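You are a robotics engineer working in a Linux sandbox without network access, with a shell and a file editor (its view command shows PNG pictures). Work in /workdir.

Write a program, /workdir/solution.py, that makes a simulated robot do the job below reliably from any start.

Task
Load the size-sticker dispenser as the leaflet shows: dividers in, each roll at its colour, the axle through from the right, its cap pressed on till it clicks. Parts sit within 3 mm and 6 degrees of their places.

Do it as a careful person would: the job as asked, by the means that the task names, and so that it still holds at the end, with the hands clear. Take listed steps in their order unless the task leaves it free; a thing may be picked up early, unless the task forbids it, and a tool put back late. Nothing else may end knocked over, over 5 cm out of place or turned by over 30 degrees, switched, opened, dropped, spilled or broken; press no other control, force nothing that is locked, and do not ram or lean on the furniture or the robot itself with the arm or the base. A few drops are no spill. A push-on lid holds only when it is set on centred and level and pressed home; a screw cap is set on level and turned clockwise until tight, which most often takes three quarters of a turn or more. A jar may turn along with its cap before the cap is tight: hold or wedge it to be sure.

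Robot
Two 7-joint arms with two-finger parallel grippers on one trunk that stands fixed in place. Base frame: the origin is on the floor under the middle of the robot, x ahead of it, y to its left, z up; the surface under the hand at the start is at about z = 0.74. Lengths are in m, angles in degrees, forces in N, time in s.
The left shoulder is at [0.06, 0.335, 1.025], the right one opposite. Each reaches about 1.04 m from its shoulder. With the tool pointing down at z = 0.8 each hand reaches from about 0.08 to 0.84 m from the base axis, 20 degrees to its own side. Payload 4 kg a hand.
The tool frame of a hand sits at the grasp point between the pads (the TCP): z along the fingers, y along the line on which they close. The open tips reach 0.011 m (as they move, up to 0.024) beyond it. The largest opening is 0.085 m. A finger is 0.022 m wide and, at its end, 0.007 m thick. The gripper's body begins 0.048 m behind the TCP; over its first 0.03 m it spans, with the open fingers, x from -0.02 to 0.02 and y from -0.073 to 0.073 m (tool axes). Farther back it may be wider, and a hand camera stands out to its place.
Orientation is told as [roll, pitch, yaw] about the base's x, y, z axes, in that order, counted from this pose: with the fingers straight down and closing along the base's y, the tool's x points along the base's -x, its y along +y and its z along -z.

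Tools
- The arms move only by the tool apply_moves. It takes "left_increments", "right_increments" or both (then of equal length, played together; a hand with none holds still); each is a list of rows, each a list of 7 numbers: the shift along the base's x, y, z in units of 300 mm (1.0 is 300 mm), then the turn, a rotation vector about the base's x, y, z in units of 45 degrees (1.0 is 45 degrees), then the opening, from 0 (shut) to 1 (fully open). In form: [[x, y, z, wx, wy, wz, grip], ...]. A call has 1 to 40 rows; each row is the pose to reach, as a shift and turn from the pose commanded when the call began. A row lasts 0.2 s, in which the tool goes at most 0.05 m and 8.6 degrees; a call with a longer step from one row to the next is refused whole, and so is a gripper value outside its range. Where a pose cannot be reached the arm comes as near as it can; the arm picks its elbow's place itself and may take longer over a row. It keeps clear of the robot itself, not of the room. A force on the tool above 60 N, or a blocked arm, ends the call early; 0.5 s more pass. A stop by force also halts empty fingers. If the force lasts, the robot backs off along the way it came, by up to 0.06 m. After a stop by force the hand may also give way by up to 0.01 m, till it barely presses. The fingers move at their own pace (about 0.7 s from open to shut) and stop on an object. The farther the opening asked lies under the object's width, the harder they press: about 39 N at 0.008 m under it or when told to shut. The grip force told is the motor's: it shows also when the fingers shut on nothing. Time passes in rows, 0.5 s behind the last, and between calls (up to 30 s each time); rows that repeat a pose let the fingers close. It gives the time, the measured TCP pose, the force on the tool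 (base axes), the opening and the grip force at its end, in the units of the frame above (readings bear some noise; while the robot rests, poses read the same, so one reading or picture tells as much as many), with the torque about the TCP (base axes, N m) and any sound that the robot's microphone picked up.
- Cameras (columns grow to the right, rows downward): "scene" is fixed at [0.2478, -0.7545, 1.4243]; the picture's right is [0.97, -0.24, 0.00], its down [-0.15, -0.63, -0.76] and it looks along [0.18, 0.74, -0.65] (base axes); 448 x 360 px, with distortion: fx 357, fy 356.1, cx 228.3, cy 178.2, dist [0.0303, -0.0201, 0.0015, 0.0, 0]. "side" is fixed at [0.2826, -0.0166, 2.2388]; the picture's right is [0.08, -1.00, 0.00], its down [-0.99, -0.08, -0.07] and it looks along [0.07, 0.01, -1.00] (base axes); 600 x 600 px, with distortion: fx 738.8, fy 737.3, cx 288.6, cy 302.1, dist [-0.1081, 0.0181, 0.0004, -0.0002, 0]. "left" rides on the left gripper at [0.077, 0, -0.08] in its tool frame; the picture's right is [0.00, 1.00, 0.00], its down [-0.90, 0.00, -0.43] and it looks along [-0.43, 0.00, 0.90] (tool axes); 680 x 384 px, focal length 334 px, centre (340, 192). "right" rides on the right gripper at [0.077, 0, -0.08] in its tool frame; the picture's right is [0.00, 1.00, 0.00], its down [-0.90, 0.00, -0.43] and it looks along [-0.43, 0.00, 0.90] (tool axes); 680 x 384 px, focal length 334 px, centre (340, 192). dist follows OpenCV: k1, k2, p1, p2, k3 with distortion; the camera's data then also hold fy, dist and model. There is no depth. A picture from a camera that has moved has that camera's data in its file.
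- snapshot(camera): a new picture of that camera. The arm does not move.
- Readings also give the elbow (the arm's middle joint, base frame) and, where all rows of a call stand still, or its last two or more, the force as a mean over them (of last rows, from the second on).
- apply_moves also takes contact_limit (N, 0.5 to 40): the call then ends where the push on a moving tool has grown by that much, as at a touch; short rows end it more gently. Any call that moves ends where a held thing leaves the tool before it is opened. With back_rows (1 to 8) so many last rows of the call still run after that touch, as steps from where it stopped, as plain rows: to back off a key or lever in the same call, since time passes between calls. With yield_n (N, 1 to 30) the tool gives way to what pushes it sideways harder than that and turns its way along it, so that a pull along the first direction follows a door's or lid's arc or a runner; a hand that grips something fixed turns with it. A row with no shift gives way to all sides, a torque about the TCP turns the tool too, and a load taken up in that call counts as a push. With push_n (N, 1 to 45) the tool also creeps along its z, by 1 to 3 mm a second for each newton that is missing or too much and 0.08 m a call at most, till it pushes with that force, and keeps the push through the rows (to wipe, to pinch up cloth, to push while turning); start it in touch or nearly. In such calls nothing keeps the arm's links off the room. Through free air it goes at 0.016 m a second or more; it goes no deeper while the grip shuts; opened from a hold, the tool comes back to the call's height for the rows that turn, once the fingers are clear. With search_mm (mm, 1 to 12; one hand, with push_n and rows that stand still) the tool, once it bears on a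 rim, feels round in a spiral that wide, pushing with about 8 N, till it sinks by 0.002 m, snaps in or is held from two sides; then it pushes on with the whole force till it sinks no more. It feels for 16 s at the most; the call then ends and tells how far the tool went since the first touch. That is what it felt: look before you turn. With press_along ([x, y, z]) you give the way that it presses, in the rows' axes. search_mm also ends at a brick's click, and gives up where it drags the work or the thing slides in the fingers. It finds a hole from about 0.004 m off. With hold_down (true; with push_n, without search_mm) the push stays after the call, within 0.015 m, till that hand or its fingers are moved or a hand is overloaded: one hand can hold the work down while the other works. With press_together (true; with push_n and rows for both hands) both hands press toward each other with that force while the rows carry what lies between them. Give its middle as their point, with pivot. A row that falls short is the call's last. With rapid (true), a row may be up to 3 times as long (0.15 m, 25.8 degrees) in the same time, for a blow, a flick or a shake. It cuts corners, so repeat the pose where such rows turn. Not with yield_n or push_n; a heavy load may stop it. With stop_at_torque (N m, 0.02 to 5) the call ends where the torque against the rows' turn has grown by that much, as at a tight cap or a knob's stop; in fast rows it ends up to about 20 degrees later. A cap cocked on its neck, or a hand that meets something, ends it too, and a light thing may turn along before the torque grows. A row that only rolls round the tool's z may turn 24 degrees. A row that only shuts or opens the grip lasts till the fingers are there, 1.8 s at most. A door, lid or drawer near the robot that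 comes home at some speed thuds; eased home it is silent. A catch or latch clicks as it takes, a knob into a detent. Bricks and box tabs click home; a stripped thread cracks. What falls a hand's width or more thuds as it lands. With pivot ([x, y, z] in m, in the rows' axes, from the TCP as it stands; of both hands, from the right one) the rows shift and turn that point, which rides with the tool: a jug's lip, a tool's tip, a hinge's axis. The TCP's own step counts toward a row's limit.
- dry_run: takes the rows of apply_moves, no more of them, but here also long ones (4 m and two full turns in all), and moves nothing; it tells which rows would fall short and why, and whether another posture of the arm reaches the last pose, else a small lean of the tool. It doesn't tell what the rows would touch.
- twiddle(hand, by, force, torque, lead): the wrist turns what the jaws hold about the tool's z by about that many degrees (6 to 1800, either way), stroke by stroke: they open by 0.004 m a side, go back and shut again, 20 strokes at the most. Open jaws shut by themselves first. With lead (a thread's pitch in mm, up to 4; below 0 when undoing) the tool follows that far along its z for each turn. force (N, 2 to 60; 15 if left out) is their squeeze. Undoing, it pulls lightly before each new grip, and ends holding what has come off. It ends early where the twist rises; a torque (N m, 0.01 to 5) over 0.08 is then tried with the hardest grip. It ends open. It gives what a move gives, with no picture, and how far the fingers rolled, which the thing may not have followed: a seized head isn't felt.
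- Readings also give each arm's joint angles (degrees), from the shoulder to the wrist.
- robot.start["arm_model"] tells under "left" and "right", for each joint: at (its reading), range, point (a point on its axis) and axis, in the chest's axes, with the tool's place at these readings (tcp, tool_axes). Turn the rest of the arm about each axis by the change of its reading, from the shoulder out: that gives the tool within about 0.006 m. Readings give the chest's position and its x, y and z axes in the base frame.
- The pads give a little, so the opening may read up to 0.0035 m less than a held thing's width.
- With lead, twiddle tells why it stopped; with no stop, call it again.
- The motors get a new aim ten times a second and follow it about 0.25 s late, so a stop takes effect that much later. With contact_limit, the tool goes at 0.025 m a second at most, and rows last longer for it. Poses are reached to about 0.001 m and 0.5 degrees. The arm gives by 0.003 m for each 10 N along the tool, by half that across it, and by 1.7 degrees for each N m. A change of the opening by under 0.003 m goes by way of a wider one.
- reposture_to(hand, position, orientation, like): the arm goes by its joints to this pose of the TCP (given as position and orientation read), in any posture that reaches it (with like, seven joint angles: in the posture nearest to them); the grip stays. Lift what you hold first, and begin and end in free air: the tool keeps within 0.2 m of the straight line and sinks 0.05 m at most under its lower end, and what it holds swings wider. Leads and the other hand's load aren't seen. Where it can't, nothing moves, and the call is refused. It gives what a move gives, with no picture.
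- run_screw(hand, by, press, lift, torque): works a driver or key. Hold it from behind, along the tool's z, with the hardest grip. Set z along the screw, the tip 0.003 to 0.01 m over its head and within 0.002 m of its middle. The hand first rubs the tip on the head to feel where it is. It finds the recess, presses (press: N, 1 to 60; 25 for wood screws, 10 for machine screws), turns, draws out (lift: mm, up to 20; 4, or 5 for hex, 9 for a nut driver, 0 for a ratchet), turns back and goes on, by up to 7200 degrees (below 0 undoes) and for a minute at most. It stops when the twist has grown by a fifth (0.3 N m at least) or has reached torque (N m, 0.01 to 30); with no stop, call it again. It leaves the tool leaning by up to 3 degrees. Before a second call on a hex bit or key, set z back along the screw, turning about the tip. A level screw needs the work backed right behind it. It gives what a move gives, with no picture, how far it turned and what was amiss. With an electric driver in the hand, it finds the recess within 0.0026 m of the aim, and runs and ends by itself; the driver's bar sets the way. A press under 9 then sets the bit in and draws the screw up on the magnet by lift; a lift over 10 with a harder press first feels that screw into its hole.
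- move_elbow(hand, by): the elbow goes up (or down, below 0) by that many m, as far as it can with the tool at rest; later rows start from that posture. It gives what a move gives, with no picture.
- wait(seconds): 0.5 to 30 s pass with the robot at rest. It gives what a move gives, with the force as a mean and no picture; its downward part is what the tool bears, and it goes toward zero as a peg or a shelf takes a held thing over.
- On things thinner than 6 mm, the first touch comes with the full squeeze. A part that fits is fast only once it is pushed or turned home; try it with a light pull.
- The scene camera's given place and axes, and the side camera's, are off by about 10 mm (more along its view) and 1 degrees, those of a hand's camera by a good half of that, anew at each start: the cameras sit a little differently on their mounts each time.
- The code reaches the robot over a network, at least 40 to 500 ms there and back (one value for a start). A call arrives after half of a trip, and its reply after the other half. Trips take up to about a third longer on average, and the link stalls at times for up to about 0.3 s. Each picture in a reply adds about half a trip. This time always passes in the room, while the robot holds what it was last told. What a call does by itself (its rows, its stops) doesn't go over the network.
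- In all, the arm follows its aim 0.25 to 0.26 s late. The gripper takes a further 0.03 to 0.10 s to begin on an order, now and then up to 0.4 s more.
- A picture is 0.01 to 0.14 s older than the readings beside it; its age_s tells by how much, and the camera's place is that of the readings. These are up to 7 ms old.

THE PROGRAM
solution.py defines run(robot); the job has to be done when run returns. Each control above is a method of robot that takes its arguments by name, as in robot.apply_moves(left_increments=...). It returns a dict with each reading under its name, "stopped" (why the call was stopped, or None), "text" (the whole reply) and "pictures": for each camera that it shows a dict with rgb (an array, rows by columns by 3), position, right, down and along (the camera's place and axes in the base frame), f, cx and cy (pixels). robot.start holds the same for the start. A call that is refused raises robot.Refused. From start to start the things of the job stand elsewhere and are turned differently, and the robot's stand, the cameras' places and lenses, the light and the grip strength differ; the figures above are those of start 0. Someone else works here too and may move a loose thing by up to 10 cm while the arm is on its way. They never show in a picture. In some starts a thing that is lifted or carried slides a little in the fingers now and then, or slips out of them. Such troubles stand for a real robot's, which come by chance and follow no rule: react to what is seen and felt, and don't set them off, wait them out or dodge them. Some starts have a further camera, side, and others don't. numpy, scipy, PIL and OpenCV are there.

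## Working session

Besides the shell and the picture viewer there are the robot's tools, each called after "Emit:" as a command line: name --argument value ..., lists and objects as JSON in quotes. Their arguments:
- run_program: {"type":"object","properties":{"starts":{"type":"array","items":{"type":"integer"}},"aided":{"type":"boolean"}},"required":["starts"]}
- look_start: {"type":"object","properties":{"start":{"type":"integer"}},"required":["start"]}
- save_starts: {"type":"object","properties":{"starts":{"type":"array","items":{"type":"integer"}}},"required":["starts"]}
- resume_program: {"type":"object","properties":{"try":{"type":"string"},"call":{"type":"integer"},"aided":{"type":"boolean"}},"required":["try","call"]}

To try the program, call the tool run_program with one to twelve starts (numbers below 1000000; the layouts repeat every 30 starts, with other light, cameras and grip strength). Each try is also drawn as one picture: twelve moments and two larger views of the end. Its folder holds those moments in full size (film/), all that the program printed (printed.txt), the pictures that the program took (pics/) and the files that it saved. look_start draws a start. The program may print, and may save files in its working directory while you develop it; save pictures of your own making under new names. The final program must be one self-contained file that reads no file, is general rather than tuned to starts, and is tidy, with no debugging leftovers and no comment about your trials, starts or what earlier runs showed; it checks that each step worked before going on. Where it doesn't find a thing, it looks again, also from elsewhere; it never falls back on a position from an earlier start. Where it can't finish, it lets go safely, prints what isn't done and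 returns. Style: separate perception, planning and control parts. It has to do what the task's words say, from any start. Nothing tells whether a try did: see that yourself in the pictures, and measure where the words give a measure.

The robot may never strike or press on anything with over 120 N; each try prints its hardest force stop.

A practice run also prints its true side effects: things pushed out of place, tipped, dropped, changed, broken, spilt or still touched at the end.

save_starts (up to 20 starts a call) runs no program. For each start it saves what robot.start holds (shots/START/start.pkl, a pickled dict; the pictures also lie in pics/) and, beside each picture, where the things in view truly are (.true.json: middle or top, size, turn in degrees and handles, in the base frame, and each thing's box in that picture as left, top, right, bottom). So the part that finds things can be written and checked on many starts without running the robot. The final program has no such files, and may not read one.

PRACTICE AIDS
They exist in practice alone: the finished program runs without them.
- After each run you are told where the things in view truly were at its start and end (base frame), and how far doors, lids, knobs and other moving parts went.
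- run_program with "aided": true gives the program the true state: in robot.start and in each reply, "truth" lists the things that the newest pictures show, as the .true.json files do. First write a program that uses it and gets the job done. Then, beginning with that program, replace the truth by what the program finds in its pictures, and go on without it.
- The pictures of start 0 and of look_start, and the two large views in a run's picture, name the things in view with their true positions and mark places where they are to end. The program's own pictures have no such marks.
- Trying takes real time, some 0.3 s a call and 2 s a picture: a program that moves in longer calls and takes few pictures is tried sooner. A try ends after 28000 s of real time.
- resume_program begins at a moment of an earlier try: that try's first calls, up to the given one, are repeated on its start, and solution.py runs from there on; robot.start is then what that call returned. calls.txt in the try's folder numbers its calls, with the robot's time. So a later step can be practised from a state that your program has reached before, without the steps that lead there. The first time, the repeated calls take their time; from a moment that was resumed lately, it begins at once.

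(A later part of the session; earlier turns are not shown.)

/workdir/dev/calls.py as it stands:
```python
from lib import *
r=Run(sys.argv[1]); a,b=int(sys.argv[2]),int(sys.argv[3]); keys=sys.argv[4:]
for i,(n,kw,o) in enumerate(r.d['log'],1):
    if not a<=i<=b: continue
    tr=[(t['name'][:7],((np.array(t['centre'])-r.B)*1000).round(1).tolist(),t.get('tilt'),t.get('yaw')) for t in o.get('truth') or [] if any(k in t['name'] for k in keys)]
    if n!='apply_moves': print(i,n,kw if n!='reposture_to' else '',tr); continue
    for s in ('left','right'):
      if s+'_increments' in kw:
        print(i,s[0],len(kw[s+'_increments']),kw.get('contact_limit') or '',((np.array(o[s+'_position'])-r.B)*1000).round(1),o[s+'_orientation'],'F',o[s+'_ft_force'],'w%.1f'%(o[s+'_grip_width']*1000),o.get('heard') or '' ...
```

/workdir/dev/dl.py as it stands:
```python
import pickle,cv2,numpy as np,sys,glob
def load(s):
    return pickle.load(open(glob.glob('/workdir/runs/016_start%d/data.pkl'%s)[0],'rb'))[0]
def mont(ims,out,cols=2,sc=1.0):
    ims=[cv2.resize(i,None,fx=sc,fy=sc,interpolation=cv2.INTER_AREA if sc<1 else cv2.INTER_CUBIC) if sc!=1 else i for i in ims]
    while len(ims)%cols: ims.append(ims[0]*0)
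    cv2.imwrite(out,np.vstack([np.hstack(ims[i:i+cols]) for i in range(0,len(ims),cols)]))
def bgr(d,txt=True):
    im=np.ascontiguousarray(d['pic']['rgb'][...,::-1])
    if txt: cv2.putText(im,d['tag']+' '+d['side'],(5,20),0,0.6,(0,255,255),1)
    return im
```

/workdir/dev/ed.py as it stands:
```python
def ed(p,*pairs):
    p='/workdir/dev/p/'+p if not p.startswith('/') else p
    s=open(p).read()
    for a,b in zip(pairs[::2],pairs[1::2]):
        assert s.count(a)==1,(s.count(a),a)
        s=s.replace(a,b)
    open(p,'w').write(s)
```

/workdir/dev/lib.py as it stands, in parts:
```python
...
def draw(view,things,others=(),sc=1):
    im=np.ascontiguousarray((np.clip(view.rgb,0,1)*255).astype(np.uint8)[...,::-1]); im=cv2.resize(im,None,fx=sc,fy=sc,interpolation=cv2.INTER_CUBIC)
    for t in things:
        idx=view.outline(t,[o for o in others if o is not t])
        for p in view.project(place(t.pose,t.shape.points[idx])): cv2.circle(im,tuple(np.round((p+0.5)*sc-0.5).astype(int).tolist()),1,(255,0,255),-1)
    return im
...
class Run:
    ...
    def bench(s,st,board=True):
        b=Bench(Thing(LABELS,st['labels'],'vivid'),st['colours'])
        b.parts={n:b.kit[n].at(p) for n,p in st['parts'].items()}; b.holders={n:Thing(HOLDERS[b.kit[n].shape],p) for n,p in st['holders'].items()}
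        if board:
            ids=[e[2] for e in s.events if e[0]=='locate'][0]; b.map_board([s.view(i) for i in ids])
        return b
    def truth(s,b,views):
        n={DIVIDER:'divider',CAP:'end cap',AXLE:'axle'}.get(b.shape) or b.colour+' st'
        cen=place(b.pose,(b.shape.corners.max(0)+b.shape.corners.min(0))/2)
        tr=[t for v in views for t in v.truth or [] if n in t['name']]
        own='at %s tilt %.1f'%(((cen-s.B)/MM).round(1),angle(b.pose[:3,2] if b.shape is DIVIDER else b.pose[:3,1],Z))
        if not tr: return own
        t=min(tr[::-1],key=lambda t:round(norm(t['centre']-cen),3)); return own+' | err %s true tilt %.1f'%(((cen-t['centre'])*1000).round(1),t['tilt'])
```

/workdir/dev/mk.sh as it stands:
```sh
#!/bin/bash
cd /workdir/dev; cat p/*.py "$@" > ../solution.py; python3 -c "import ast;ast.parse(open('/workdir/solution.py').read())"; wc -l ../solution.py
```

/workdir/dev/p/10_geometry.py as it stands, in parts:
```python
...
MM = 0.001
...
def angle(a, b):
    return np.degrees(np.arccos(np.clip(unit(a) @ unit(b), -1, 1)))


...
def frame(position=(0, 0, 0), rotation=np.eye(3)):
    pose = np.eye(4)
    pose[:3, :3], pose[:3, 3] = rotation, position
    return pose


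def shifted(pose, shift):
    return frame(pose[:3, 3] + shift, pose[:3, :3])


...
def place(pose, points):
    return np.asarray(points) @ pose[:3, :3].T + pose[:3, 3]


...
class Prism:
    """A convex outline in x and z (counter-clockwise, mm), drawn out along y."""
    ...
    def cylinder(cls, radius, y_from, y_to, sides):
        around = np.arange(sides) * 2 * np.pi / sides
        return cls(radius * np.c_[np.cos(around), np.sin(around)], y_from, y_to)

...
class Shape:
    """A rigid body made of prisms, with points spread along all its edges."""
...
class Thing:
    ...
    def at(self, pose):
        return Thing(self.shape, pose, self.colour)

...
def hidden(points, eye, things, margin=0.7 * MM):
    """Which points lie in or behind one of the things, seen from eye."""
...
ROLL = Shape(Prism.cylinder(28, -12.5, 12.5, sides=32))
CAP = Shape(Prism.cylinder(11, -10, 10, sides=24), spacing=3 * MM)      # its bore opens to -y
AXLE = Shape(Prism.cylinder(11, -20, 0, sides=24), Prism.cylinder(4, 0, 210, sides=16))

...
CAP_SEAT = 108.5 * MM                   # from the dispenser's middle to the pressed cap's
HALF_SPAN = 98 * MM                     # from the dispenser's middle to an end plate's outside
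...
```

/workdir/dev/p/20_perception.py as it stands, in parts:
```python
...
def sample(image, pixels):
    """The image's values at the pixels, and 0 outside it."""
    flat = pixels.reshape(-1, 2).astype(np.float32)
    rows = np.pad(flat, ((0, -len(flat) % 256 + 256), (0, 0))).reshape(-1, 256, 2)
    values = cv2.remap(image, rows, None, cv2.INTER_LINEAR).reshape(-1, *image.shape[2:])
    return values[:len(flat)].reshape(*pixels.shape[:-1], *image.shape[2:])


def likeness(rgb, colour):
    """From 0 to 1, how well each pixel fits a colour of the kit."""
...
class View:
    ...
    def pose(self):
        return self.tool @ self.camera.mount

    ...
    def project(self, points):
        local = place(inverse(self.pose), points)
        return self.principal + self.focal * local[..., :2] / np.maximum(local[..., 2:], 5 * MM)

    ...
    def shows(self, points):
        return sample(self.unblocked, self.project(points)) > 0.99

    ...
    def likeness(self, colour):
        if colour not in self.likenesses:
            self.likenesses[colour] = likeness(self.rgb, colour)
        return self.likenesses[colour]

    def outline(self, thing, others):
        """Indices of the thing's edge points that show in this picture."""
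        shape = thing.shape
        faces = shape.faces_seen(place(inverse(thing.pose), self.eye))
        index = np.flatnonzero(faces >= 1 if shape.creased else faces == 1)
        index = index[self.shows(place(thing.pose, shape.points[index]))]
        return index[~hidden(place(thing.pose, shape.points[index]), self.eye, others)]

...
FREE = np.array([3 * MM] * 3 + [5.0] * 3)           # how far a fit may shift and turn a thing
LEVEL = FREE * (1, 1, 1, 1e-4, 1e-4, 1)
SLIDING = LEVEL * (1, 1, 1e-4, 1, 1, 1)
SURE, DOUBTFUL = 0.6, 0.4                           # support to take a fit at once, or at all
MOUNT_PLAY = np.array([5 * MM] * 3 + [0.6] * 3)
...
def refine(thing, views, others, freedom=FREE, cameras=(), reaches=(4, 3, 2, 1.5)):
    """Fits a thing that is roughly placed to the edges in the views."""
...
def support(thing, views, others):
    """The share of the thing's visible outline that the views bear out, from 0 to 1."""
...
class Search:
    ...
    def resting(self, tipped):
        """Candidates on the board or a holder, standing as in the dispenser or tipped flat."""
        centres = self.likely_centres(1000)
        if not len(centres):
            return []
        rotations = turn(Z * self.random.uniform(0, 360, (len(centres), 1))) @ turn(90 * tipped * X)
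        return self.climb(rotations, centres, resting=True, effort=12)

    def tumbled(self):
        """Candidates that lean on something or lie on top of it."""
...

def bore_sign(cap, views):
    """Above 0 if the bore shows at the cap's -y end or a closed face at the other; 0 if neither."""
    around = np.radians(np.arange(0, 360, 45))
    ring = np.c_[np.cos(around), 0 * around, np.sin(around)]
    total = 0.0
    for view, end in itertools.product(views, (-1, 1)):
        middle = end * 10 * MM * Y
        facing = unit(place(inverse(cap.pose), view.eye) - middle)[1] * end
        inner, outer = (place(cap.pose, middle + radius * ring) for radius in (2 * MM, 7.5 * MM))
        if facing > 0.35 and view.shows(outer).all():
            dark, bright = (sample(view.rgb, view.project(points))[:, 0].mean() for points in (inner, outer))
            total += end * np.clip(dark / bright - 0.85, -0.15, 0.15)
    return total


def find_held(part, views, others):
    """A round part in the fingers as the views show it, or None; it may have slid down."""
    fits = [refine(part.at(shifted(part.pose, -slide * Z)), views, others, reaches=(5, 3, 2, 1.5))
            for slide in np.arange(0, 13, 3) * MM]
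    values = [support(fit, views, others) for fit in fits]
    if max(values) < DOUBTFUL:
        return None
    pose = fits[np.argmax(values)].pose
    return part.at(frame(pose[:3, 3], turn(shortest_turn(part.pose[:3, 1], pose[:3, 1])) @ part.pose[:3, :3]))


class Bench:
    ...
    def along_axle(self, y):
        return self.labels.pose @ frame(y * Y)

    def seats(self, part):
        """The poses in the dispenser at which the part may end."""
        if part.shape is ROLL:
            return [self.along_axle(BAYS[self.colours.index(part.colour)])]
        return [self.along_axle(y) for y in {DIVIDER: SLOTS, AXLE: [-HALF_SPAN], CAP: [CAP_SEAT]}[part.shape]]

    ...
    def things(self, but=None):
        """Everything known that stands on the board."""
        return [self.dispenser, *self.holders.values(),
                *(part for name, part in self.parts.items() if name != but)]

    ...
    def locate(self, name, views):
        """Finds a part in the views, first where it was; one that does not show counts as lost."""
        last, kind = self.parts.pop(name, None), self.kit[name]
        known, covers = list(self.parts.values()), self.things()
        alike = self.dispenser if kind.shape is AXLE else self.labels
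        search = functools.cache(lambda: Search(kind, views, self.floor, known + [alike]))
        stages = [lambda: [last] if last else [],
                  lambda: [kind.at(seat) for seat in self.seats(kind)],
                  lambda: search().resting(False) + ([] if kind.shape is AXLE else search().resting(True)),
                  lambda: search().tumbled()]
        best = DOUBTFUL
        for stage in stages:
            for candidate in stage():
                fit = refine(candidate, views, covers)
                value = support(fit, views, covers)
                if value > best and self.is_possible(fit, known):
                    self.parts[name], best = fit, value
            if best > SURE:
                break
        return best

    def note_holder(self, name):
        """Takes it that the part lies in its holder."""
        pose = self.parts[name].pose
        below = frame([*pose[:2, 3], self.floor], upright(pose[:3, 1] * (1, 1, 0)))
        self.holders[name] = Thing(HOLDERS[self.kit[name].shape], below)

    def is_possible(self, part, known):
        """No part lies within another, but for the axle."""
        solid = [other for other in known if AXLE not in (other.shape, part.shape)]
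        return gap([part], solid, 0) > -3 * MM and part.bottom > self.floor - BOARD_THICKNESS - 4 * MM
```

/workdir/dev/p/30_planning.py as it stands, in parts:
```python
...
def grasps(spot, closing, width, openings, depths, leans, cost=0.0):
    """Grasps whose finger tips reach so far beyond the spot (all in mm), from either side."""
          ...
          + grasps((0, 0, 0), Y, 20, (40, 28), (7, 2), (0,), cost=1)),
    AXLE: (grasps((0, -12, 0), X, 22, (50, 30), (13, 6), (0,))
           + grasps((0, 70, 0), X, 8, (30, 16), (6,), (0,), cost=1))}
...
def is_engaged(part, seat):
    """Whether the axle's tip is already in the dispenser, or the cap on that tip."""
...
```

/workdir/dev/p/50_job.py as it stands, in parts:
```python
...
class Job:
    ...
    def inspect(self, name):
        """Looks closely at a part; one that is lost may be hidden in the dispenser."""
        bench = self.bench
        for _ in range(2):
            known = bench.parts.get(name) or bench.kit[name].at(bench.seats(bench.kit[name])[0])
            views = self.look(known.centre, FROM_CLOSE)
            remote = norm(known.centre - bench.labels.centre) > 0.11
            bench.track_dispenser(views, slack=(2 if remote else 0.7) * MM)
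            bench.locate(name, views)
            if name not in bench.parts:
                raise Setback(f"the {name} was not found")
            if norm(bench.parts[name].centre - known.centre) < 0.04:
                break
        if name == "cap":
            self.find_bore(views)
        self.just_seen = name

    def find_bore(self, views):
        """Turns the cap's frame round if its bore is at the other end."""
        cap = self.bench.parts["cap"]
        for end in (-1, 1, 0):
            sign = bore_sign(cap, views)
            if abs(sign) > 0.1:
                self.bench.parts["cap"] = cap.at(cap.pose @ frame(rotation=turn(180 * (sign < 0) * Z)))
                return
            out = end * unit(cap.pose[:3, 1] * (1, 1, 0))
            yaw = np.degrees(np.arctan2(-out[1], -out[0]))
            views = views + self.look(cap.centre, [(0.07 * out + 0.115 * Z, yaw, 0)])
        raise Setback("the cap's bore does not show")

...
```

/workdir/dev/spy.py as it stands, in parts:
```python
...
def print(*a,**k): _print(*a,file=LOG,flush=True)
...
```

View /workdir/tmp/a.png

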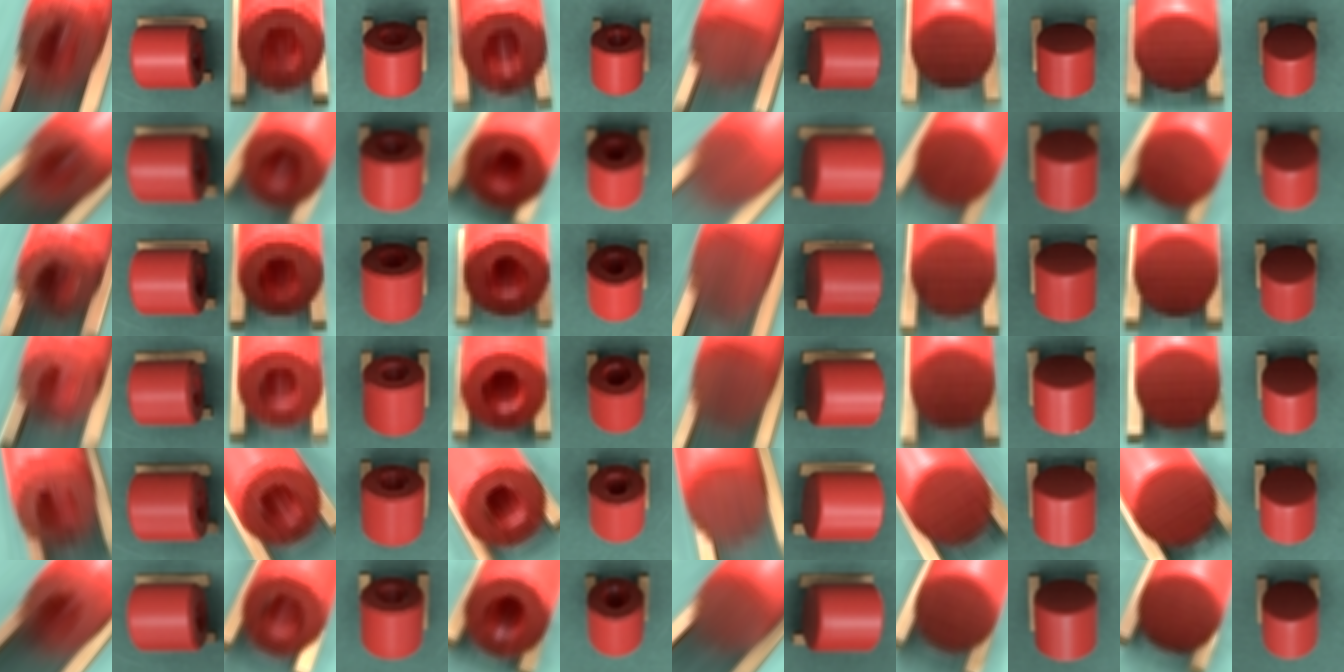

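```bash
cd /workdir/dev; python3 - <<'E'
from ed import ed
import re
ed('10_geometry.py','CAP = Shape(Prism.cylinder(11, -10, 10, sides=24), spacing=3 * MM)      # its bore opens to -y','CAP = Shape(Prism.cylinder(10.8, -9.5, 9.5, sides=24), spacing=3 * MM)  # its bore opens to -y')
s=open('p/20_perception.py').read()
a=s.index('def bore_sign'); b=s.index('def find_held')
s=s[:a]+'''def bore_sign(cap, views):
    """Above 0 if the bore shows at the cap's -y end or a smooth face at the other; 0 if neither."""
    disc = np.array([(x, 0, z) for x in range(-6, 7) for z in range(-6, 7) if np.hypot(x, z) < 6.5]) * MM
    shading = np.c_[disc[:, ::2], np.ones(len(disc))]
    total = 0.0
    for view, end in itertools.product(views, (-1, 1)):
        face = place(cap.pose, disc + end * 10 * MM * Y)
        if angle(view.eye - face.mean(axis=0), end * cap.pose[:3, 1]) < 58 and view.shows(face).all():
            red = np.log(sample(view.rgb, view.project(face))[:, 0] + 0.02)
            roughness = np.std(red - shading @ np.linalg.lstsq(shading, red, rcond=None)[0])
            total -= end * np.clip(np.log(roughness / 0.05), -1, 1)
    return total


'''+s[b:]
open('p/20_perception.py','w').write(s)
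E
cat > t1.py <<'E'
from lib import *
disc = np.array([(x, 0, z) for x in range(-6, 7) for z in range(-6, 7) if np.hypot(x, z) < 6.5]) * MM
shading = np.c_[disc[:, ::2], np.ones(len(disc))]
for s in (61,66,72,90,104,115):
    r=Run('024_start%d'%s); n=len(r.d['views']); vs=[r.view(i) for i in range(n-7,n)]
    true=Thing(CAP,frame(r.B+[-0.099,0.06,0.0105]),'red'); cap=refine(true,vs[:3],[]); out=[]
    for v,end in zip([vs[2]]+vs[3:5]+[vs[0]]+vs[5:],(-1,-1,-1,1,1,1)):
        face = place(cap.pose, disc + end * 10 * MM * Y)
        red = np.log(sample(v.rgb, v.project(face))[:, 0] + 0.02)
        out.append('%.0f:%.3f'%(angle(v.eye - face.mean(axis=0), end * cap.pose[:3, 1]),np.std(red - shading @ np.linalg.lstsq(shading, red, rcond=None)[0])))
    print(s,out,bore_sign(cap,vs))
E
python3 t1.py
```

```text
61 ['76:0.101', '56:0.087', '55:0.102', '75:0.025', '55:0.020', '45:0.015'] 3.1808795956659464
66 ['75:0.065', '55:0.089', '45:0.146', '74:0.019', '56:0.014', '45:0.018'] 3.5789481132258048
72 ['75:0.150', '56:0.103', '46:0.131', '75:0.034', '55:0.019', '45:0.014'] 3.638492959107188
90 ['75:0.091', '54:0.112', '44:0.193', '75:0.032', '55:0.015', '45:0.011'] 3.8022350626875614
104 ['75:0.088', '55:0.108', '45:0.180', '74:0.013', '56:0.012', '45:0.014'] 3.7741118072223045
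115 ['75:0.083', '54:0.098', '44:0.165', '74:0.019', '54:0.012', '44:0.013'] 3.669150238449794
```

```bash
cd /workdir/dev; python3 - <<'E'
from ed import ed
ed('20_perception.py','''        if angle(view.eye - face.mean(axis=0), end * cap.pose[:3, 1]) < 58 and view.shows(face).all():
            red = np.log(sample(view.rgb, view.project(face))[:, 0] + 0.02)
''','''        pixels, slant = view.project(face), angle(view.eye - face.mean(axis=0), end * cap.pose[:3, 1])
        if slant < 60 and sample(view.likeness("red") * view.unblocked, pixels).mean() > 0.6:
            red = np.log(sample(view.rgb, pixels)[:, 0] + 0.02)
''','roughness / 0.05','roughness / 0.04',
'''LEVEL = FREE * (1, 1, 1, 1e-4, 1e-4, 1)
SLIDING = LEVEL * (1, 1, 1e-4, 1, 1, 1)
''','''LEVEL, SLIDING, LENGTHWISE, SINKING = FREE * np.maximum(1e-4, [
    (1, 1, 1, 0, 0, 1), (1, 1, 0, 0, 0, 1), (0, 1, 0, 0, 0, 0), (0, 0, 1, 0, 0, 0)])
''',
'''    fits = [refine(part.at(shifted(part.pose, -slide * Z)), views, others, reaches=(5, 3, 2, 1.5))
''','''    freedom = FREE if len(views) > 1 else SINKING
    fits = [refine(part.at(shifted(part.pose, -slide * Z)), views, others, freedom)
''',
'''        stages = [lambda: [last] if last else [],
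                  lambda: [kind.at(seat) for seat in self.seats(kind)],
                  lambda: search().resting(False) + ([] if kind.shape is AXLE else search().resting(True)),
                  lambda: search().tumbled()]
        best = DOUBTFUL
        for stage in stages:
            for candidate in stage():
                fit = refine(candidate, views, covers)
''','''        stages = [(lambda: self.on_line(kind, views, covers), LENGTHWISE),
                  (lambda: [last] if last else [], FREE),
                  (lambda: [kind.at(seat) for seat in self.seats(kind)], FREE),
                  (lambda: search().resting(False) + ([] if kind.shape is AXLE else search().resting(True)), FREE),
                  (lambda: search().tumbled(), FREE)]
        best = DOUBTFUL
        for candidates, freedom in stages:
            for candidate in candidates():
                fit = refine(candidate, views, covers, freedom)
''','''    def note_holder(self''','''    def on_line(self, kind, views, covers):
        """The likeliest pose, if any, of the axle or cap on the axle's line."""
        travel = {AXLE: np.arange(0, -200, -3), CAP: np.arange(-3, 18, 2)}.get(kind.shape, ())
        tries = [kind.at(self.seats(kind)[0] @ frame(out * MM * Y)) for out in travel]
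        return sorted(tries, key=lambda part: support(part, views, covers))[-1:]

    def note_holder(self''')
ed('30_planning.py','grasps((0, -12, 0), X, 22','grasps((0, -13, 0), X, 22')
ed('50_job.py','''        if name == "cap":
            self.find_bore(views)
''','''        if name == "cap" and not is_engaged(bench.parts[name], bench.along_axle(CAP_SEAT)):
            self.find_bore(views)
''','''        for end in (-1, 1, 0):
            sign = bore_sign(cap, views)
            if abs(sign) > 0.1:''','''        for end in (1, -1, 0):
            sign = bore_sign(cap, views)
            if abs(sign) > 0.6:''','(0.07 * out + 0.115 * Z, yaw, 0)','(0.12 * out + 0.115 * Z, yaw, 0)')
E
cat > t1.py <<'E'
from lib import *
r=Run('023_start36')
for e in r.events:
    if e[0]=='locate' and e[1] in('axle','cap'):
        b=r.bench(e[3],False); vs=[r.view(i) for i in e[2]]; t=time.time(); s=b.locate(e[1],vs)
        print(e[1],e[2][0],'%.2f'%s,r.truth(b.parts[e[1]],vs) if e[1] in b.parts else None,'%.1fs'%(time.time()-t))
    if e[0]=='held':
        b=r.bench(e[3],False); vs=[r.view(i) for i in e[2]]; p=b.kit[e[1][0]].at(e[1][1])
        f=find_held(p,vs,b.things()); print('held',r.truth(p,vs),'->',r.truth(f,vs),support(f,vs,b.things()))
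E
python3 t1.py; ./mk.sh spy.py
```

```text
axle 13 0.75 at [ -59.6 -255.    19.1] tilt 88.7 | err [ 1.3 -0.   1.6] true tilt 90.0 3.7s
cap 13 0.86 at [-99.2  59.9  10.7] tilt 90.1 | err [-0.2 -0.2  0.2] true tilt 90.0 2.9s
axle 20 0.69 at [ -60.8 -254.9   16.3] tilt 90.0 | err [ 0.2 -0.  -1.2] true tilt 90.0 0.4s
held at [  50.5 -230.4   38.1] tilt 90.0 | err [-0.6 -0.5 -0.4] true tilt 90.0 -> at [  50.9 -232.    38.6] tilt 90.0 | err [-0.1 -2.1  0.1] true tilt 90.0 0.5904278755187988
axle 26 0.67 at [50.  -2.7 38. ] tilt 90.0 | err [-0.1  1.2  0.5] true tilt 90.0 0.5s
cap 29 0.84 at [-99.1  59.9  10.3] tilt 90.8 | err [-0.2 -0.2 -0.2] true tilt 90.0 0.1s
held at [ 49.7 143.9  37.9] tilt 89.9 | err [-0.3 -0.2 -1.6] true tilt 89.0 -> at [ 49.7 143.9  39.5] tilt 89.9 | err [-0.3 -0.2 -0. ] true tilt 89.0 0.6000000238418579
axle 34 0.40 None 10.0s
cap 34 0.86 at [ 49.1 117.9  11.1] tilt 91.4 | err [ 0.1 -0.1  0.6] true tilt 90.0 3.0s
axle 41 0.58 at [ 50.  -14.3  38. ] tilt 90.0 | err [-0.1  0.7  0.5] true tilt 90.0 5.0s
cap 44 0.86 at [ 49.1 118.1  10.8] tilt 91.2 | err [0.1 0.1 0.3] true tilt 90.0 0.4s
axle 44 0.40 None 10.9s
axle 51 0.50 at [ 50.  -14.2  38. ] tilt 90.0 | err [-0.1  0.8  0.5] true tilt 90.0 5.4s
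cap 54 0.90 at [ 49.1 118.2  10.9] tilt 90.8 | err [0.1 0.1 0.4] true tilt 90.0 0.5s
axle 54 0.40 None 11.8s
axle 61 0.59 at [ 50. -14.  38.] tilt 90.0 | err [-0.1  0.9  0.5] true tilt 90.0 5.3s
1738 ../solution.py
```

```bash
cd /workdir/dev; cat > t1.py <<'E'
from lib import *
r=Run('023_start36'); ims=[]
for e in r.events:
    if e[0]=='locate' and e[1]=='axle' and e[2][0] in (44,51):
        b=r.bench(e[3],False); vs=[r.view(i) for i in e[2]]; b.parts.pop('axle',None)
        a=b.kit['axle'].at(b.along_axle(-HALF_SPAN-0.0115)); cov=b.things()
        for v in vs:
            idx=v.outline(a,cov); print(v.id,len(idx),'%.2f'%support(a,[v],cov))
            if len(idx)>5:
                im=draw(v,[a],cov,3); c=((v.project(place(a.pose,0.03*Y))+0.5)*3).astype(int)
                im=cv2.copyMakeBorder(im,400,400,400,400,0); ims.append(im[c[1]+280:c[1]+520,c[0]+100:c[0]+700])
        print(support(a,vs,cov))
mont(ims,'/workdir/tmp/a.png')
E
python3 t1.py
```

```text
44 8 0.03
45 8 0.00
46 25 0.28
47 42 0.57
48 42 0.40
49 44 0.21
50 44 0.05
0.3354930877685547
51 24 0.21
52 42 0.47
53 44 0.40
0.44458064436912537Traceback (most recent call last):
  File "/workdir/dev/t1.py", line 13, in <module>
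    mont(ims,'/workdir/tmp/a.png')
    ~~~~^^^^^^^^^^^^^^^^^^^^^^^^^^
  File "/workdir/dev/dl.py", line 7, in mont
    cv2.imwrite(out,np.vstack([np.hstack(ims[i:i+cols]) for i in range(0,len(ims),cols)]))
                    ~~~~~~~~~^^^^^^^^^^^^^^^^^^^^^^^^^^^^^^^^^^^^^^^^^^^^^^^^^^^^^^^^^^^^
    return _nx.concatenate(arrs, 0, dtype=dtype, casting=casting)
           ~~~~~~~~~~~~~~~^^^^^^^^^^^^^^^^^^^^^^^^^^^^^^^^^^^^^^^
ValueError: all the input array dimensions except for the concatenation axis must match exactly, but along dimension 1, the array at index 0 has size 852 and the array at index 1 has size 1200
```

View /workdir/tmp/a.png

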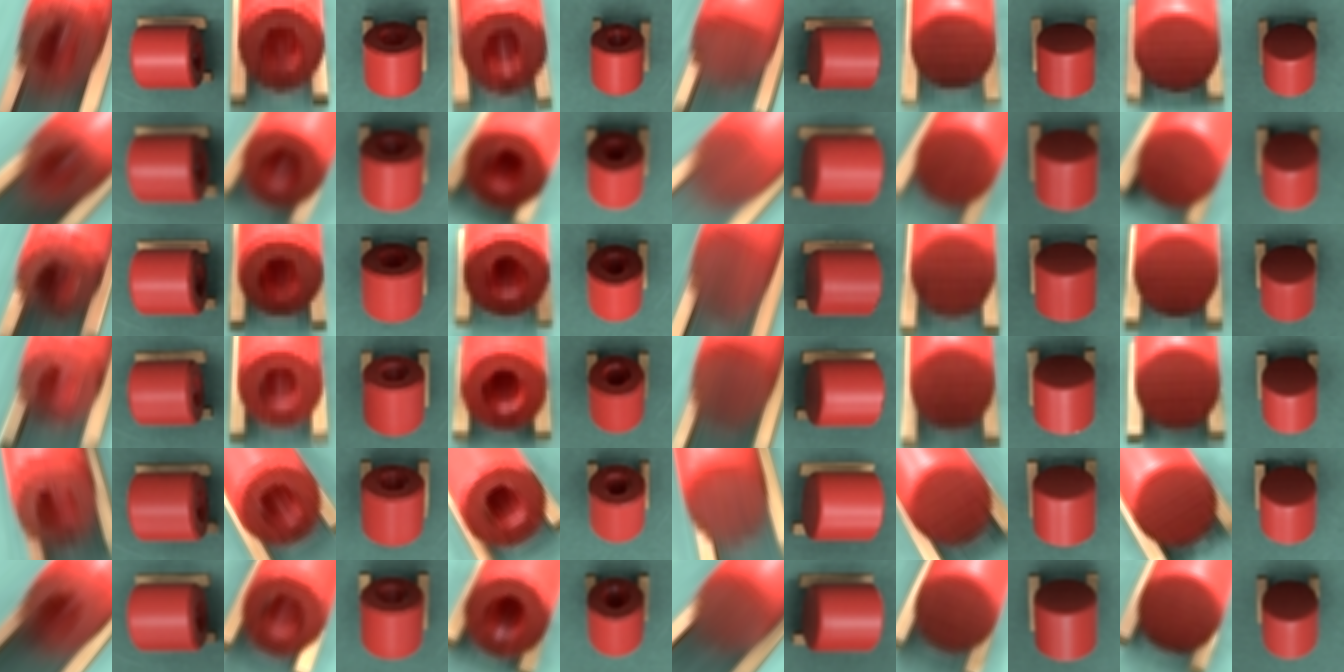

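```bash
cd /workdir/dev; sed -i 's/im=cv2.copyMakeBorder(im,400,400,400,400,0); ims.append(im\[c\[1\]+280:c\[1\]+520,c\[0\]+100:c\[0\]+700\])/ims.append(cv2.getRectSubPix(im,(600,200),tuple(map(float,c))))/' t1.py; python3 t1.py >/dev/null
```

```text
(no output)
```

View /workdir/tmp/a.png

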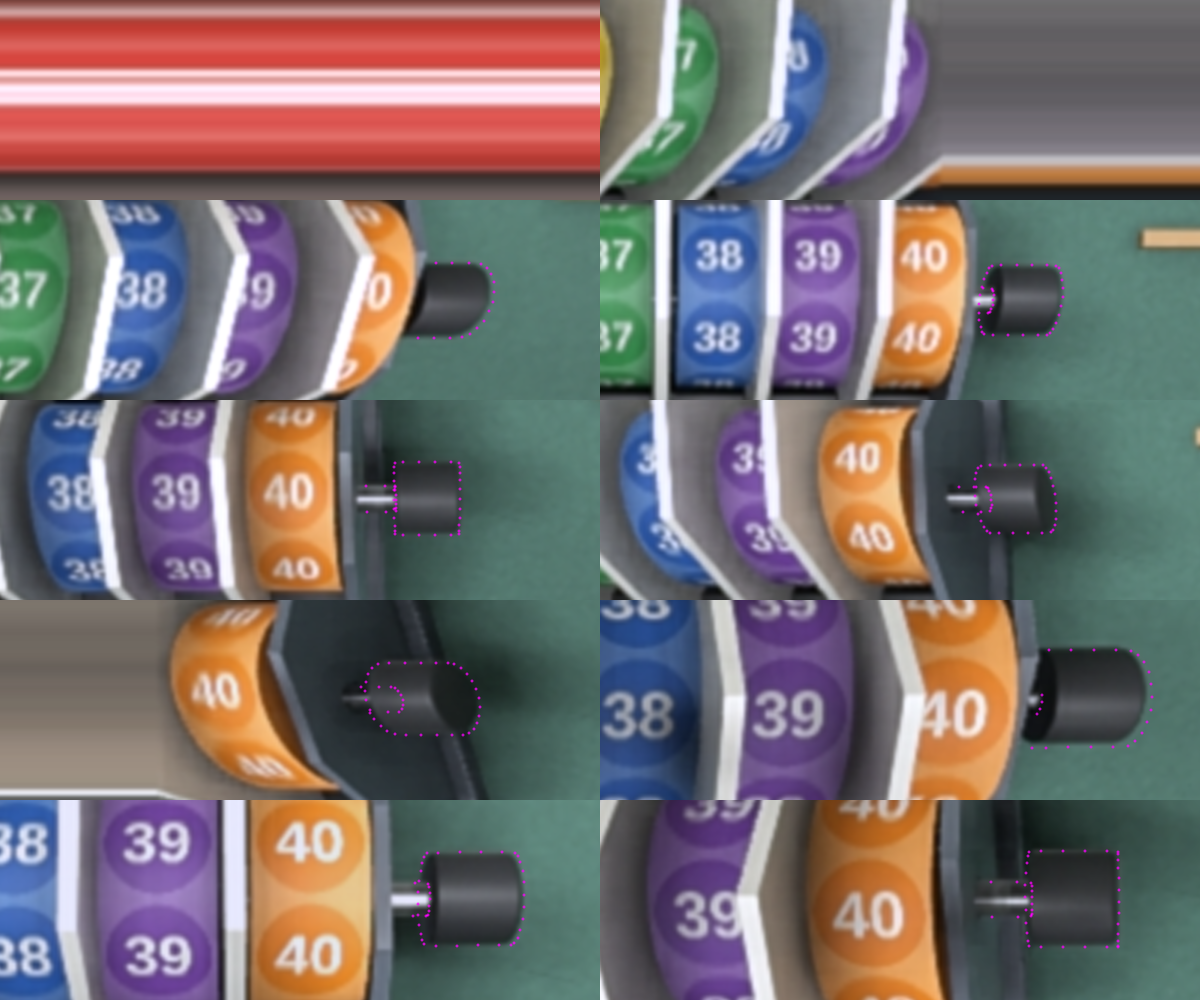

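```bash
cd /workdir/dev; python3 - <<'E'
from ed import ed
ed('20_perception.py','''        return index[~hidden(place(thing.pose, shape.points[index]), self.eye, others)]''','''        points = place(thing.pose, shape.points[index])
        return index[~(hidden(points, self.eye, others) | hidden(points, self.eye, [thing], -0.3 * MM))]''')
ed('10_geometry.py','AXLE = Shape(Prism.cylinder(11, -20, 0, sides=24), Prism.cylinder(4, 0, 210, sides=16))','AXLE = Shape(Prism.cylinder(10.8, -19.6, -0.4, sides=24), Prism.cylinder(4, -2, 210, sides=16))')
E
cat > t1.py <<'E'
from lib import *
for nm in ('023_start36','021_start36','021_start60'):
  r=Run(nm)
  for e in r.events:
    if e[0]=='locate' and e[1] in('axle',):
        b=r.bench(e[3],False); vs=[r.view(i) for i in e[2]]; t=time.time()
        c=b.things('axle'); ol=refine(b.on_line(b.kit['axle'],vs,c)[0],vs,c,LENGTHWISE)
        s=b.locate(e[1],vs)
        print(e[1],e[2][0],len(vs),'line %.2f'%support(ol,vs,c),'%.2f'%s,r.truth(b.parts[e[1]],vs) if e[1] in b.parts else None,'%.1fs'%(time.time()-t))
    if e[0]=='held' and e[1][0]=='axle':
        b=r.bench(e[3],False); vs=[r.view(i) for i in e[2]]; p=b.kit[e[1][0]].at(e[1][1])
        f=find_held(p,vs,b.things()); print('held',r.truth(p,vs),'->',r.truth(f,vs),support(f,vs,b.things()))
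E
python3 t1.py; ./mk.sh spy.py
```

```text
axle 13 7 line 0.02 0.75 at [ -59.6 -255.    19. ] tilt 88.7 | err [ 1.3 -0.1  1.5] true tilt 90.0 5.2s
axle 20 3 line 0.00 0.74 at [ -60.8 -254.7   16.8] tilt 90.3 | err [ 0.2  0.3 -0.7] true tilt 90.0 1.0s
held at [  50.5 -230.2   38.1] tilt 90.0 | err [-0.6 -0.3 -0.4] true tilt 90.0 -> at [  50.8 -231.7   38.4] tilt 90.0 | err [-0.2 -1.8 -0.1] true tilt 90.0 0.672041654586792
axle 26 3 line 0.69 0.69 at [50.  -3.1 38. ] tilt 90.0 | err [-0.1  0.9  0.5] true tilt 90.0 1.4s
axle 34 7 line 0.40 0.40 at [ 50.  -14.3  38. ] tilt 90.0 | err [-0.1  0.7  0.5] true tilt 90.0 13.3s
axle 41 3 line 0.63 0.63 at [ 50.  -14.4  38. ] tilt 90.0 | err [-0.1  0.5  0.5] true tilt 90.0 1.1s
axle 44 7 line 0.40 0.40 at [ 50.  -14.5  38. ] tilt 90.0 | err [-0.1  0.5  0.5] true tilt 90.0 14.0s
axle 51 3 line 0.58 0.58 at [ 50.  -14.3  38. ] tilt 90.0 | err [-0.1  0.7  0.5] true tilt 90.0 5.6s
axle 54 7 line 0.41 0.41 at [ 50.  -14.3  38. ] tilt 90.0 | err [-0.1  0.6  0.5] true tilt 90.0 12.8s
axle 61 3 line 0.63 0.63 at [ 50.  -14.1  38. ] tilt 90.0 | err [-0.1  0.9  0.5] true tilt 90.0 1.2s
axle 13 7 line 0.15 0.80 at [ -59.6 -255.    18.6] tilt 88.9 | err [ 1.5 -0.2  0.8] true tilt 90.0 6.5s
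axle 52 7 line 0.06 0.74 at [ -60.1 -255.4   17.1] tilt 89.1 | err [ 1.  -0.5 -0.7] true tilt 90.0 3.6s
axle 63 7 line 0.09 0.76 at [ -59.6 -254.9   19.4] tilt 89.0 | err [1.5 0.  1.6] true tilt 90.0 3.4s
axle 119 3 line 0.05 0.72 at [ -60.9 -254.7   17.3] tilt 90.1 | err [ 0.2  0.2 -0.5] true tilt 90.0 1.0s
held at [  50.1 -230.5   39.4] tilt 89.7 | err [0.1 0.4 0.6] true tilt 90.0 -> at [  50.  -231.6   38.4] tilt 89.8 | err [ 0.  -0.7 -0.4] true tilt 90.0 0.6120241284370422
axle 13 7 line 0.14 0.87 at [ -60.4 -254.8   18. ] tilt 89.2 | err [0.6 0.3 0.3] true tilt 90.0 5.4s
axle 52 7 line 0.04 0.82 at [ -60.2 -254.7   18.1] tilt 89.0 | err [0.8 0.3 0.5] true tilt 90.0 3.5s
axle 63 7 line 0.10 0.77 at [ -60.4 -255.1   17.2] tilt 89.6 | err [ 0.6 -0.1 -0.5] true tilt 90.0 3.6s
1739 ../solution.py
```

```bash
cd /workdir/dev; python3 - <<'E'
from ed import ed
s=open('p/20_perception.py').read()
a=s.index('        stages = [(lambda: self.on_line'); b=s.index('    def on_line')
s=s[:a]+'''        stages = [lambda: self.on_line(kind, views, covers),
                  lambda: [last] if last else [],
                  lambda: [kind.at(seat) for seat in self.seats(kind)],
                  lambda: search().resting(False) + ([] if kind.shape is AXLE else search().resting(True)),
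                  lambda: search().tumbled()]
        best = DOUBTFUL
        for stage in stages:
            # Little shows of a part on the axle's line, but there it can only move one way.
            freedom, weight = (LENGTHWISE, 1.5) if stage is stages[0] else (FREE, 1)
            for candidate in stage():
                fit = refine(candidate, views, covers, freedom)
                value = weight * support(fit, views, covers)
                if value > best and self.is_possible(fit, known):
                    self.parts[name], best = fit, value
            if best > SURE:
                break
        return best

'''+s[b:]
open('p/20_perception.py','w').write(s)
E
./mk.sh spy.py
```

```text
1741 ../solution.py
```

Emit:
resume_program --try "021_start36" --call 391 --aided true

```text
start 36: the program ran to its end; ended at 1118 s after 118 calls; force stops 0; side effects: none; picture: runs/025_start36/film.png
truly, at the start (base frame, m): red sticker roll middle [0.59, 0.16, 0.777], turned 0.0 degrees; yellow sticker roll middle [0.59, -0.45, 0.777], turned 0.0 degrees; green sticker roll middle [0.59, -0.31, 0.777], turned 0.0 degrees; blue sticker roll middle [0.59, 0.23, 0.777], turned 0.0 degrees; purple sticker roll middle [0.59, -0.38, 0.777], turned 0.0 degrees; orange sticker roll middle [0.59, 0.09, 0.777], turned 0.0 degrees; divider middle [0.43, 0.25, 0.788], turned -90.0 degrees; divider middle [0.43, 0.21, 0.788], turned -90.0 degrees; divider middle [0.43, 0.17, 0.788], turned -90.0 degrees; divider middle [0.43, 0.13, 0.788], turned -90.0 degrees; divider middle [0.43, 0.09, 0.788], turned -90.0 degrees; axle middle [0.429, -0.365, 0.767], turned 180.0 degrees; end cap middle [0.391, -0.05, 0.76], turned 0.0 degrees; sticker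 kit board middle [0.49, -0.11, 0.755], turned -90.0 degrees; sticker dispenser middle [0.531, -0.11, 0.779], turned -90.0 degrees; red heater lead middle [0.64, 0.47, 0.743]
truly, at the end (base frame, m): red sticker roll middle [0.54, -0.03, 0.788], turned 180.0 degrees; yellow sticker roll middle [0.54, -0.062, 0.788], turned 180.0 degrees; green sticker roll middle [0.54, -0.094, 0.788], turned 180.0 degrees; blue sticker roll middle [0.54, -0.127, 0.788], turned -180.0 degrees; purple sticker roll middle [0.54, -0.158, 0.788], turned -180.0 degrees; orange sticker roll middle [0.54, -0.19, 0.788], turned 180.0 degrees; divider middle [0.54, -0.046, 0.796], turned 90.0 degrees; divider middle [0.54, -0.078, 0.796], turned -90.0 degrees; divider middle [0.54, -0.11, 0.796], turned -90.0 degrees; divider middle [0.541, -0.142, 0.796], turned -90.0 degrees; divider middle [0.541, -0.174, 0.796], turned -90.0 degrees; axle middle [0.54, -0.113, 0.787], turned -180.0 degrees; end cap middle [0.54, 0.0, 0.787], turned 0.0 degrees; red heater lead middle [0.64, 0.47, 0.743]; white probe lead middle [0.64, 0.569, 0.743]
The dispenser is loaded.
```

```bash
cd /workdir/dev; tail -n +15 ../runs/025_start36/log.txt | cut -c1-200; python3 calls.py 025_start36 94 112 cap axle | cut -c1-220
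```

```text
[50 956s]   locate axle v20-22 0.72 at [ -61.  -254.9   16.7] tilt 90.2 yaw 0.1 | err [-0.2  0.  -0.6] true tilt 90.0 yaw 180.0  0.5s
[50 956s] PLAN right w22 o50 yaw -90 lean 0 cost 0.33 -> [ 50. -98.  38.] yaw -90 lean 0 drop 0.0 0.1s
[54 967s]     grip 21.5 miss [ 0.19 -0.39 -0.1 ] F [0.4 0.7 0.2]
[62 982s]   held v24 [-0.12 -0.69 -0.76] turn [ 0.74 -0.    0.13] sup 0.62 at [  50.4 -231.    38.2] tilt 89.5 yaw 0.0 | err [ 0.2 -1.  -0.1] true tilt 90.0 yaw -179.0
[66 1012s]     touch right short [-0.1 -9.5 -0. ] [-0.5 -1.8 -1.1]
[76 1026s]   locate axle v26-28 0.85 at [50.  -3.2 38. ] tilt 90.0 yaw -0.0 | err [-0.1  0.8  0.8] true tilt 90.0 yaw -180.0 SEATED 0.6s
[82 1036s]   locate cap v29-31 0.85 at [-99.2  59.8  10.2] tilt 90.0 yaw -0.2 | err [-0.3 -0.2 -0.1] true tilt 90.0 yaw 0.0  0.1s
[82 1036s]   bore 0.00
[84 1041s]   bore 1.00
[84 1041s] PLAN left w22 o46 yaw 90 lean 0 cost 0.89 -> [ 50.  108.5  38. ] yaw 90 lean 0 drop 0.0 0.2s
[89 1057s]     grip 21.9 miss [ 0.2  -0.04  0.2 ] F [ 0.1 -0.2 -0.3]
[95 1073s]     grip 21.7 miss [ 0.34 -0.72  0.46] F [0.6 0.1 0.6]
[96 1073s]   held v33 none
      [101] ! snap  ['heard: snap']
[108 1098s]   reposture right [-14.2  36.9 -46.9  82.9  27.6  72.2  54.6] [13.59 29.1   0.   83.95  0.32 67.03 76.39]
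[116 1112s]   locate cap v34-36 1.12 at [ 50.  109.2  38. ] tilt 90.0 yaw -0.0 | err [-0.1 -0.8  0.8] true tilt 90.0 yaw 0.0 SEATED 0.1s
The dispenser is loaded.
[118 1118s] end
94 r 16 4 [  50.3 -112.    49.1] [0.0, -0.1, -89.9] F [-0.3, -0.6, 0.8] w50.3   [('axle', [50.1, -4.0, 37.2], 90, -180.0), ('end cap', [50.1, 144.0, 38.2], 90, 0.0)]
95 r 1  [  50.3 -112.1   49.3] [0.0, -0.1, -89.9] F [0.6, 0.1, 0.6] w21.7   [('axle', [50.1, -4.0, 37.2], 90, -180.0), ('end cap', [50.1, 144.0, 38.2], 90, 0.0)]
96 snapshot {'camera': 'left'} [('axle', [50.1, -4.0, 37.2], 90, -180.0), ('end cap', [50.1, 144.0, 38.2], 90, 0.0)]
97 l 35 4 [ 49.8 112.5  58.6] [0.1, -0.3, 90.0] F [0.3, 1.4, -0.1] w21.9   [('axle', [50.1, -4.0, 37.2], 90, -180.0), ('end cap', [50.1, 110.0, 37.2], 89, -9.0)]
98 l 3  [ 50.3 112.4  58.8] [0.1, -0.5, 90.1] F [0.8, 4.0, -0.7] w21.9   [('axle', [50.1, -4.0, 37.2], 90, -180.0), ('end cap', [50.1, 110.0, 38.2], 89, -11.0)]
98 r 3  [  50.8 -112.    49.3] [-0.1, -0.1, -89.9] F [0.7, -2.9, 0.9] w21.7   [('axle', [50.1, -4.0, 37.2], 90, -180.0), ('end cap', [50.1, 110.0, 38.2], 89, -11.0)]
99 l 3  [ 50.5 112.7  58.5] [0.1, -0.7, 90.1] F [-0.3, 6.1, -1.4] w21.9   [('axle', [50.1, -3.0, 37.2], 90, -180.0), ('end cap', [50.1, 110.0, 37.2], 89, -14.0)]
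99 r 3  [  50.3 -111.6   49.3] [-0.1, -0.3, -90.1] F [0.0, -7.0, 0.3] w21.7   [('axle', [50.1, -3.0, 37.2], 90, -180.0), ('end cap', [50.1, 110.0, 37.2], 89, -14.0)]
100 l 3  [ 50.9 112.7  58.4] [0.1, -0.9, 90.2] F [-0.8, 6.9, 0.2] w21.9   [('axle', [51.1, -3.0, 37.2], 90, -180.0), ('end cap', [51.1, 110.0, 37.2], 89, -15.0)]
100 r 3  [  50.8 -111.4   49.1] [-0.2, -0.3, -90.1] F [-0.7, -8.8, 2.2] w21.7   [('axle', [51.1, -3.0, 37.2], 90, -180.0), ('end cap', [51.1, 110.0, 37.2], 89, -15.0)]
101 l 3  [ 51.  112.   58.2] [0.2, -0.9, 90.2] F [-0.9, 11.1, 0.6] w21.9 snap  [('axle', [51.1, -3.0, 37.2], 90, 180.0), ('end cap', [51.1, 109.0, 37.2], 89, -12.0)]
101 r 3  [  50.8 -111.2   49.1] [-0.2, -0.5, -90.1] F [-0.1, -10.6, 1.2] w21.7 snap  [('axle', [51.1, -3.0, 37.2], 90, 180.0), ('end cap', [51.1, 109.0, 37.2], 89, -12.0)]
102 l 3  [ 50.2 112.   59.5] [0.0, -0.4, 90.1] F [0.1, 2.1, -0.2] w21.9   [('axle', [50.1, -3.0, 37.2], 90, -179.0), ('end cap', [50.1, 109.0, 38.2], 90, -3.0)]
102 r 3  [  50.8 -111.3   49. ] [-0.1, -0.2, -89.9] F [-0.1, -2.3, -0.6] w21.7   [('axle', [50.1, -3.0, 37.2], 90, -179.0), ('end cap', [50.1, 109.0, 38.2], 90, -3.0)]
103 l 1  [ 49.6 111.   59.1] [-0.4, -0.1, 90.1] F [-0.3, -0.1, 0.3] w31.7   [('axle', [50.1, -3.0, 37.2], 90, -179.0), ('end cap', [50.1, 109.0, 38.2], 90, -2.0)]
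104 l 6  [ 50.3 111.3 119. ] [-0.4, -0.1, 90.1] F [-0.1, 1.0, 0.8] w31.7   [('axle', [50.1, -3.0, 37.2], 90, -179.0), ('end cap', [50.1, 110.0, 37.2], 90, -2.0)]
105 r 1  [  50.8 -111.    49. ] [-0.1, -0.3, -89.9] F [0.1, 0.6, -0.9] w32.3   [('axle', [50.1, -3.0, 37.2], 90, -180.0), ('end cap', [50.1, 110.0, 37.2], 90, 0.0)]
106 r 5  [  50.1 -110.8  110.1] [0.0, -0.3, -89.9] F [0.0, 0.5, 0.2] w32.3   [('axle', [50.1, -3.0, 37.2], 90, -180.0), ('end cap', [50.1, 110.0, 37.2], 90, 0.0)]
107 l 19  [-159.3  581.3  300.4] [0.3, -0.2, 179.8] F [0.9, 0.7, 0.1] w31.7   [('axle', [50.1, -3.0, 37.2], 90, -180.0), ('end cap', [50.1, 110.0, 37.2], 90, 0.0)]
108 r 5  [  50.5 -110.7  210.8] [0.0, -0.3, -89.9] F [0.7, 0.0, -1.5] w32.3   [('axle', [50.1, -3.0, 37.2], 90, -180.0), ('end cap', [50.1, 110.0, 37.2], 90, 0.0)]
109 reposture_to  [('axle', [50.1, -3.0, 37.2], 90, -180.0), ('end cap', [50.1, 110.0, 37.2], 90, 0.0)]
110 r 18  [-59.5 103.1 239.6] [-21.6, 27.9, 174.4] F [0.2, 0.0, 0.3] w32.3   [('axle', [50.1, -3.0, 37.2], 90, -180.0), ('end cap', [50.1, 110.0, 37.2], 90, 0.0)]
111 r 1  [-59.5 102.9 239.7] [-21.6, 27.9, 174.4] F [-0.2, 0.0, 0.2] w85.1   [('axle', [50.1, -3.0, 37.2], 90, -180.0), ('end cap', [50.1, 110.0, 37.2], 90, 0.0)]
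112 snapshot {'camera': 'right'} [('axle', [50.1, -3.0, 37.2], 90, -180.0), ('end cap', [50.1, 110.0, 37.2], 90, 0.0)]
```

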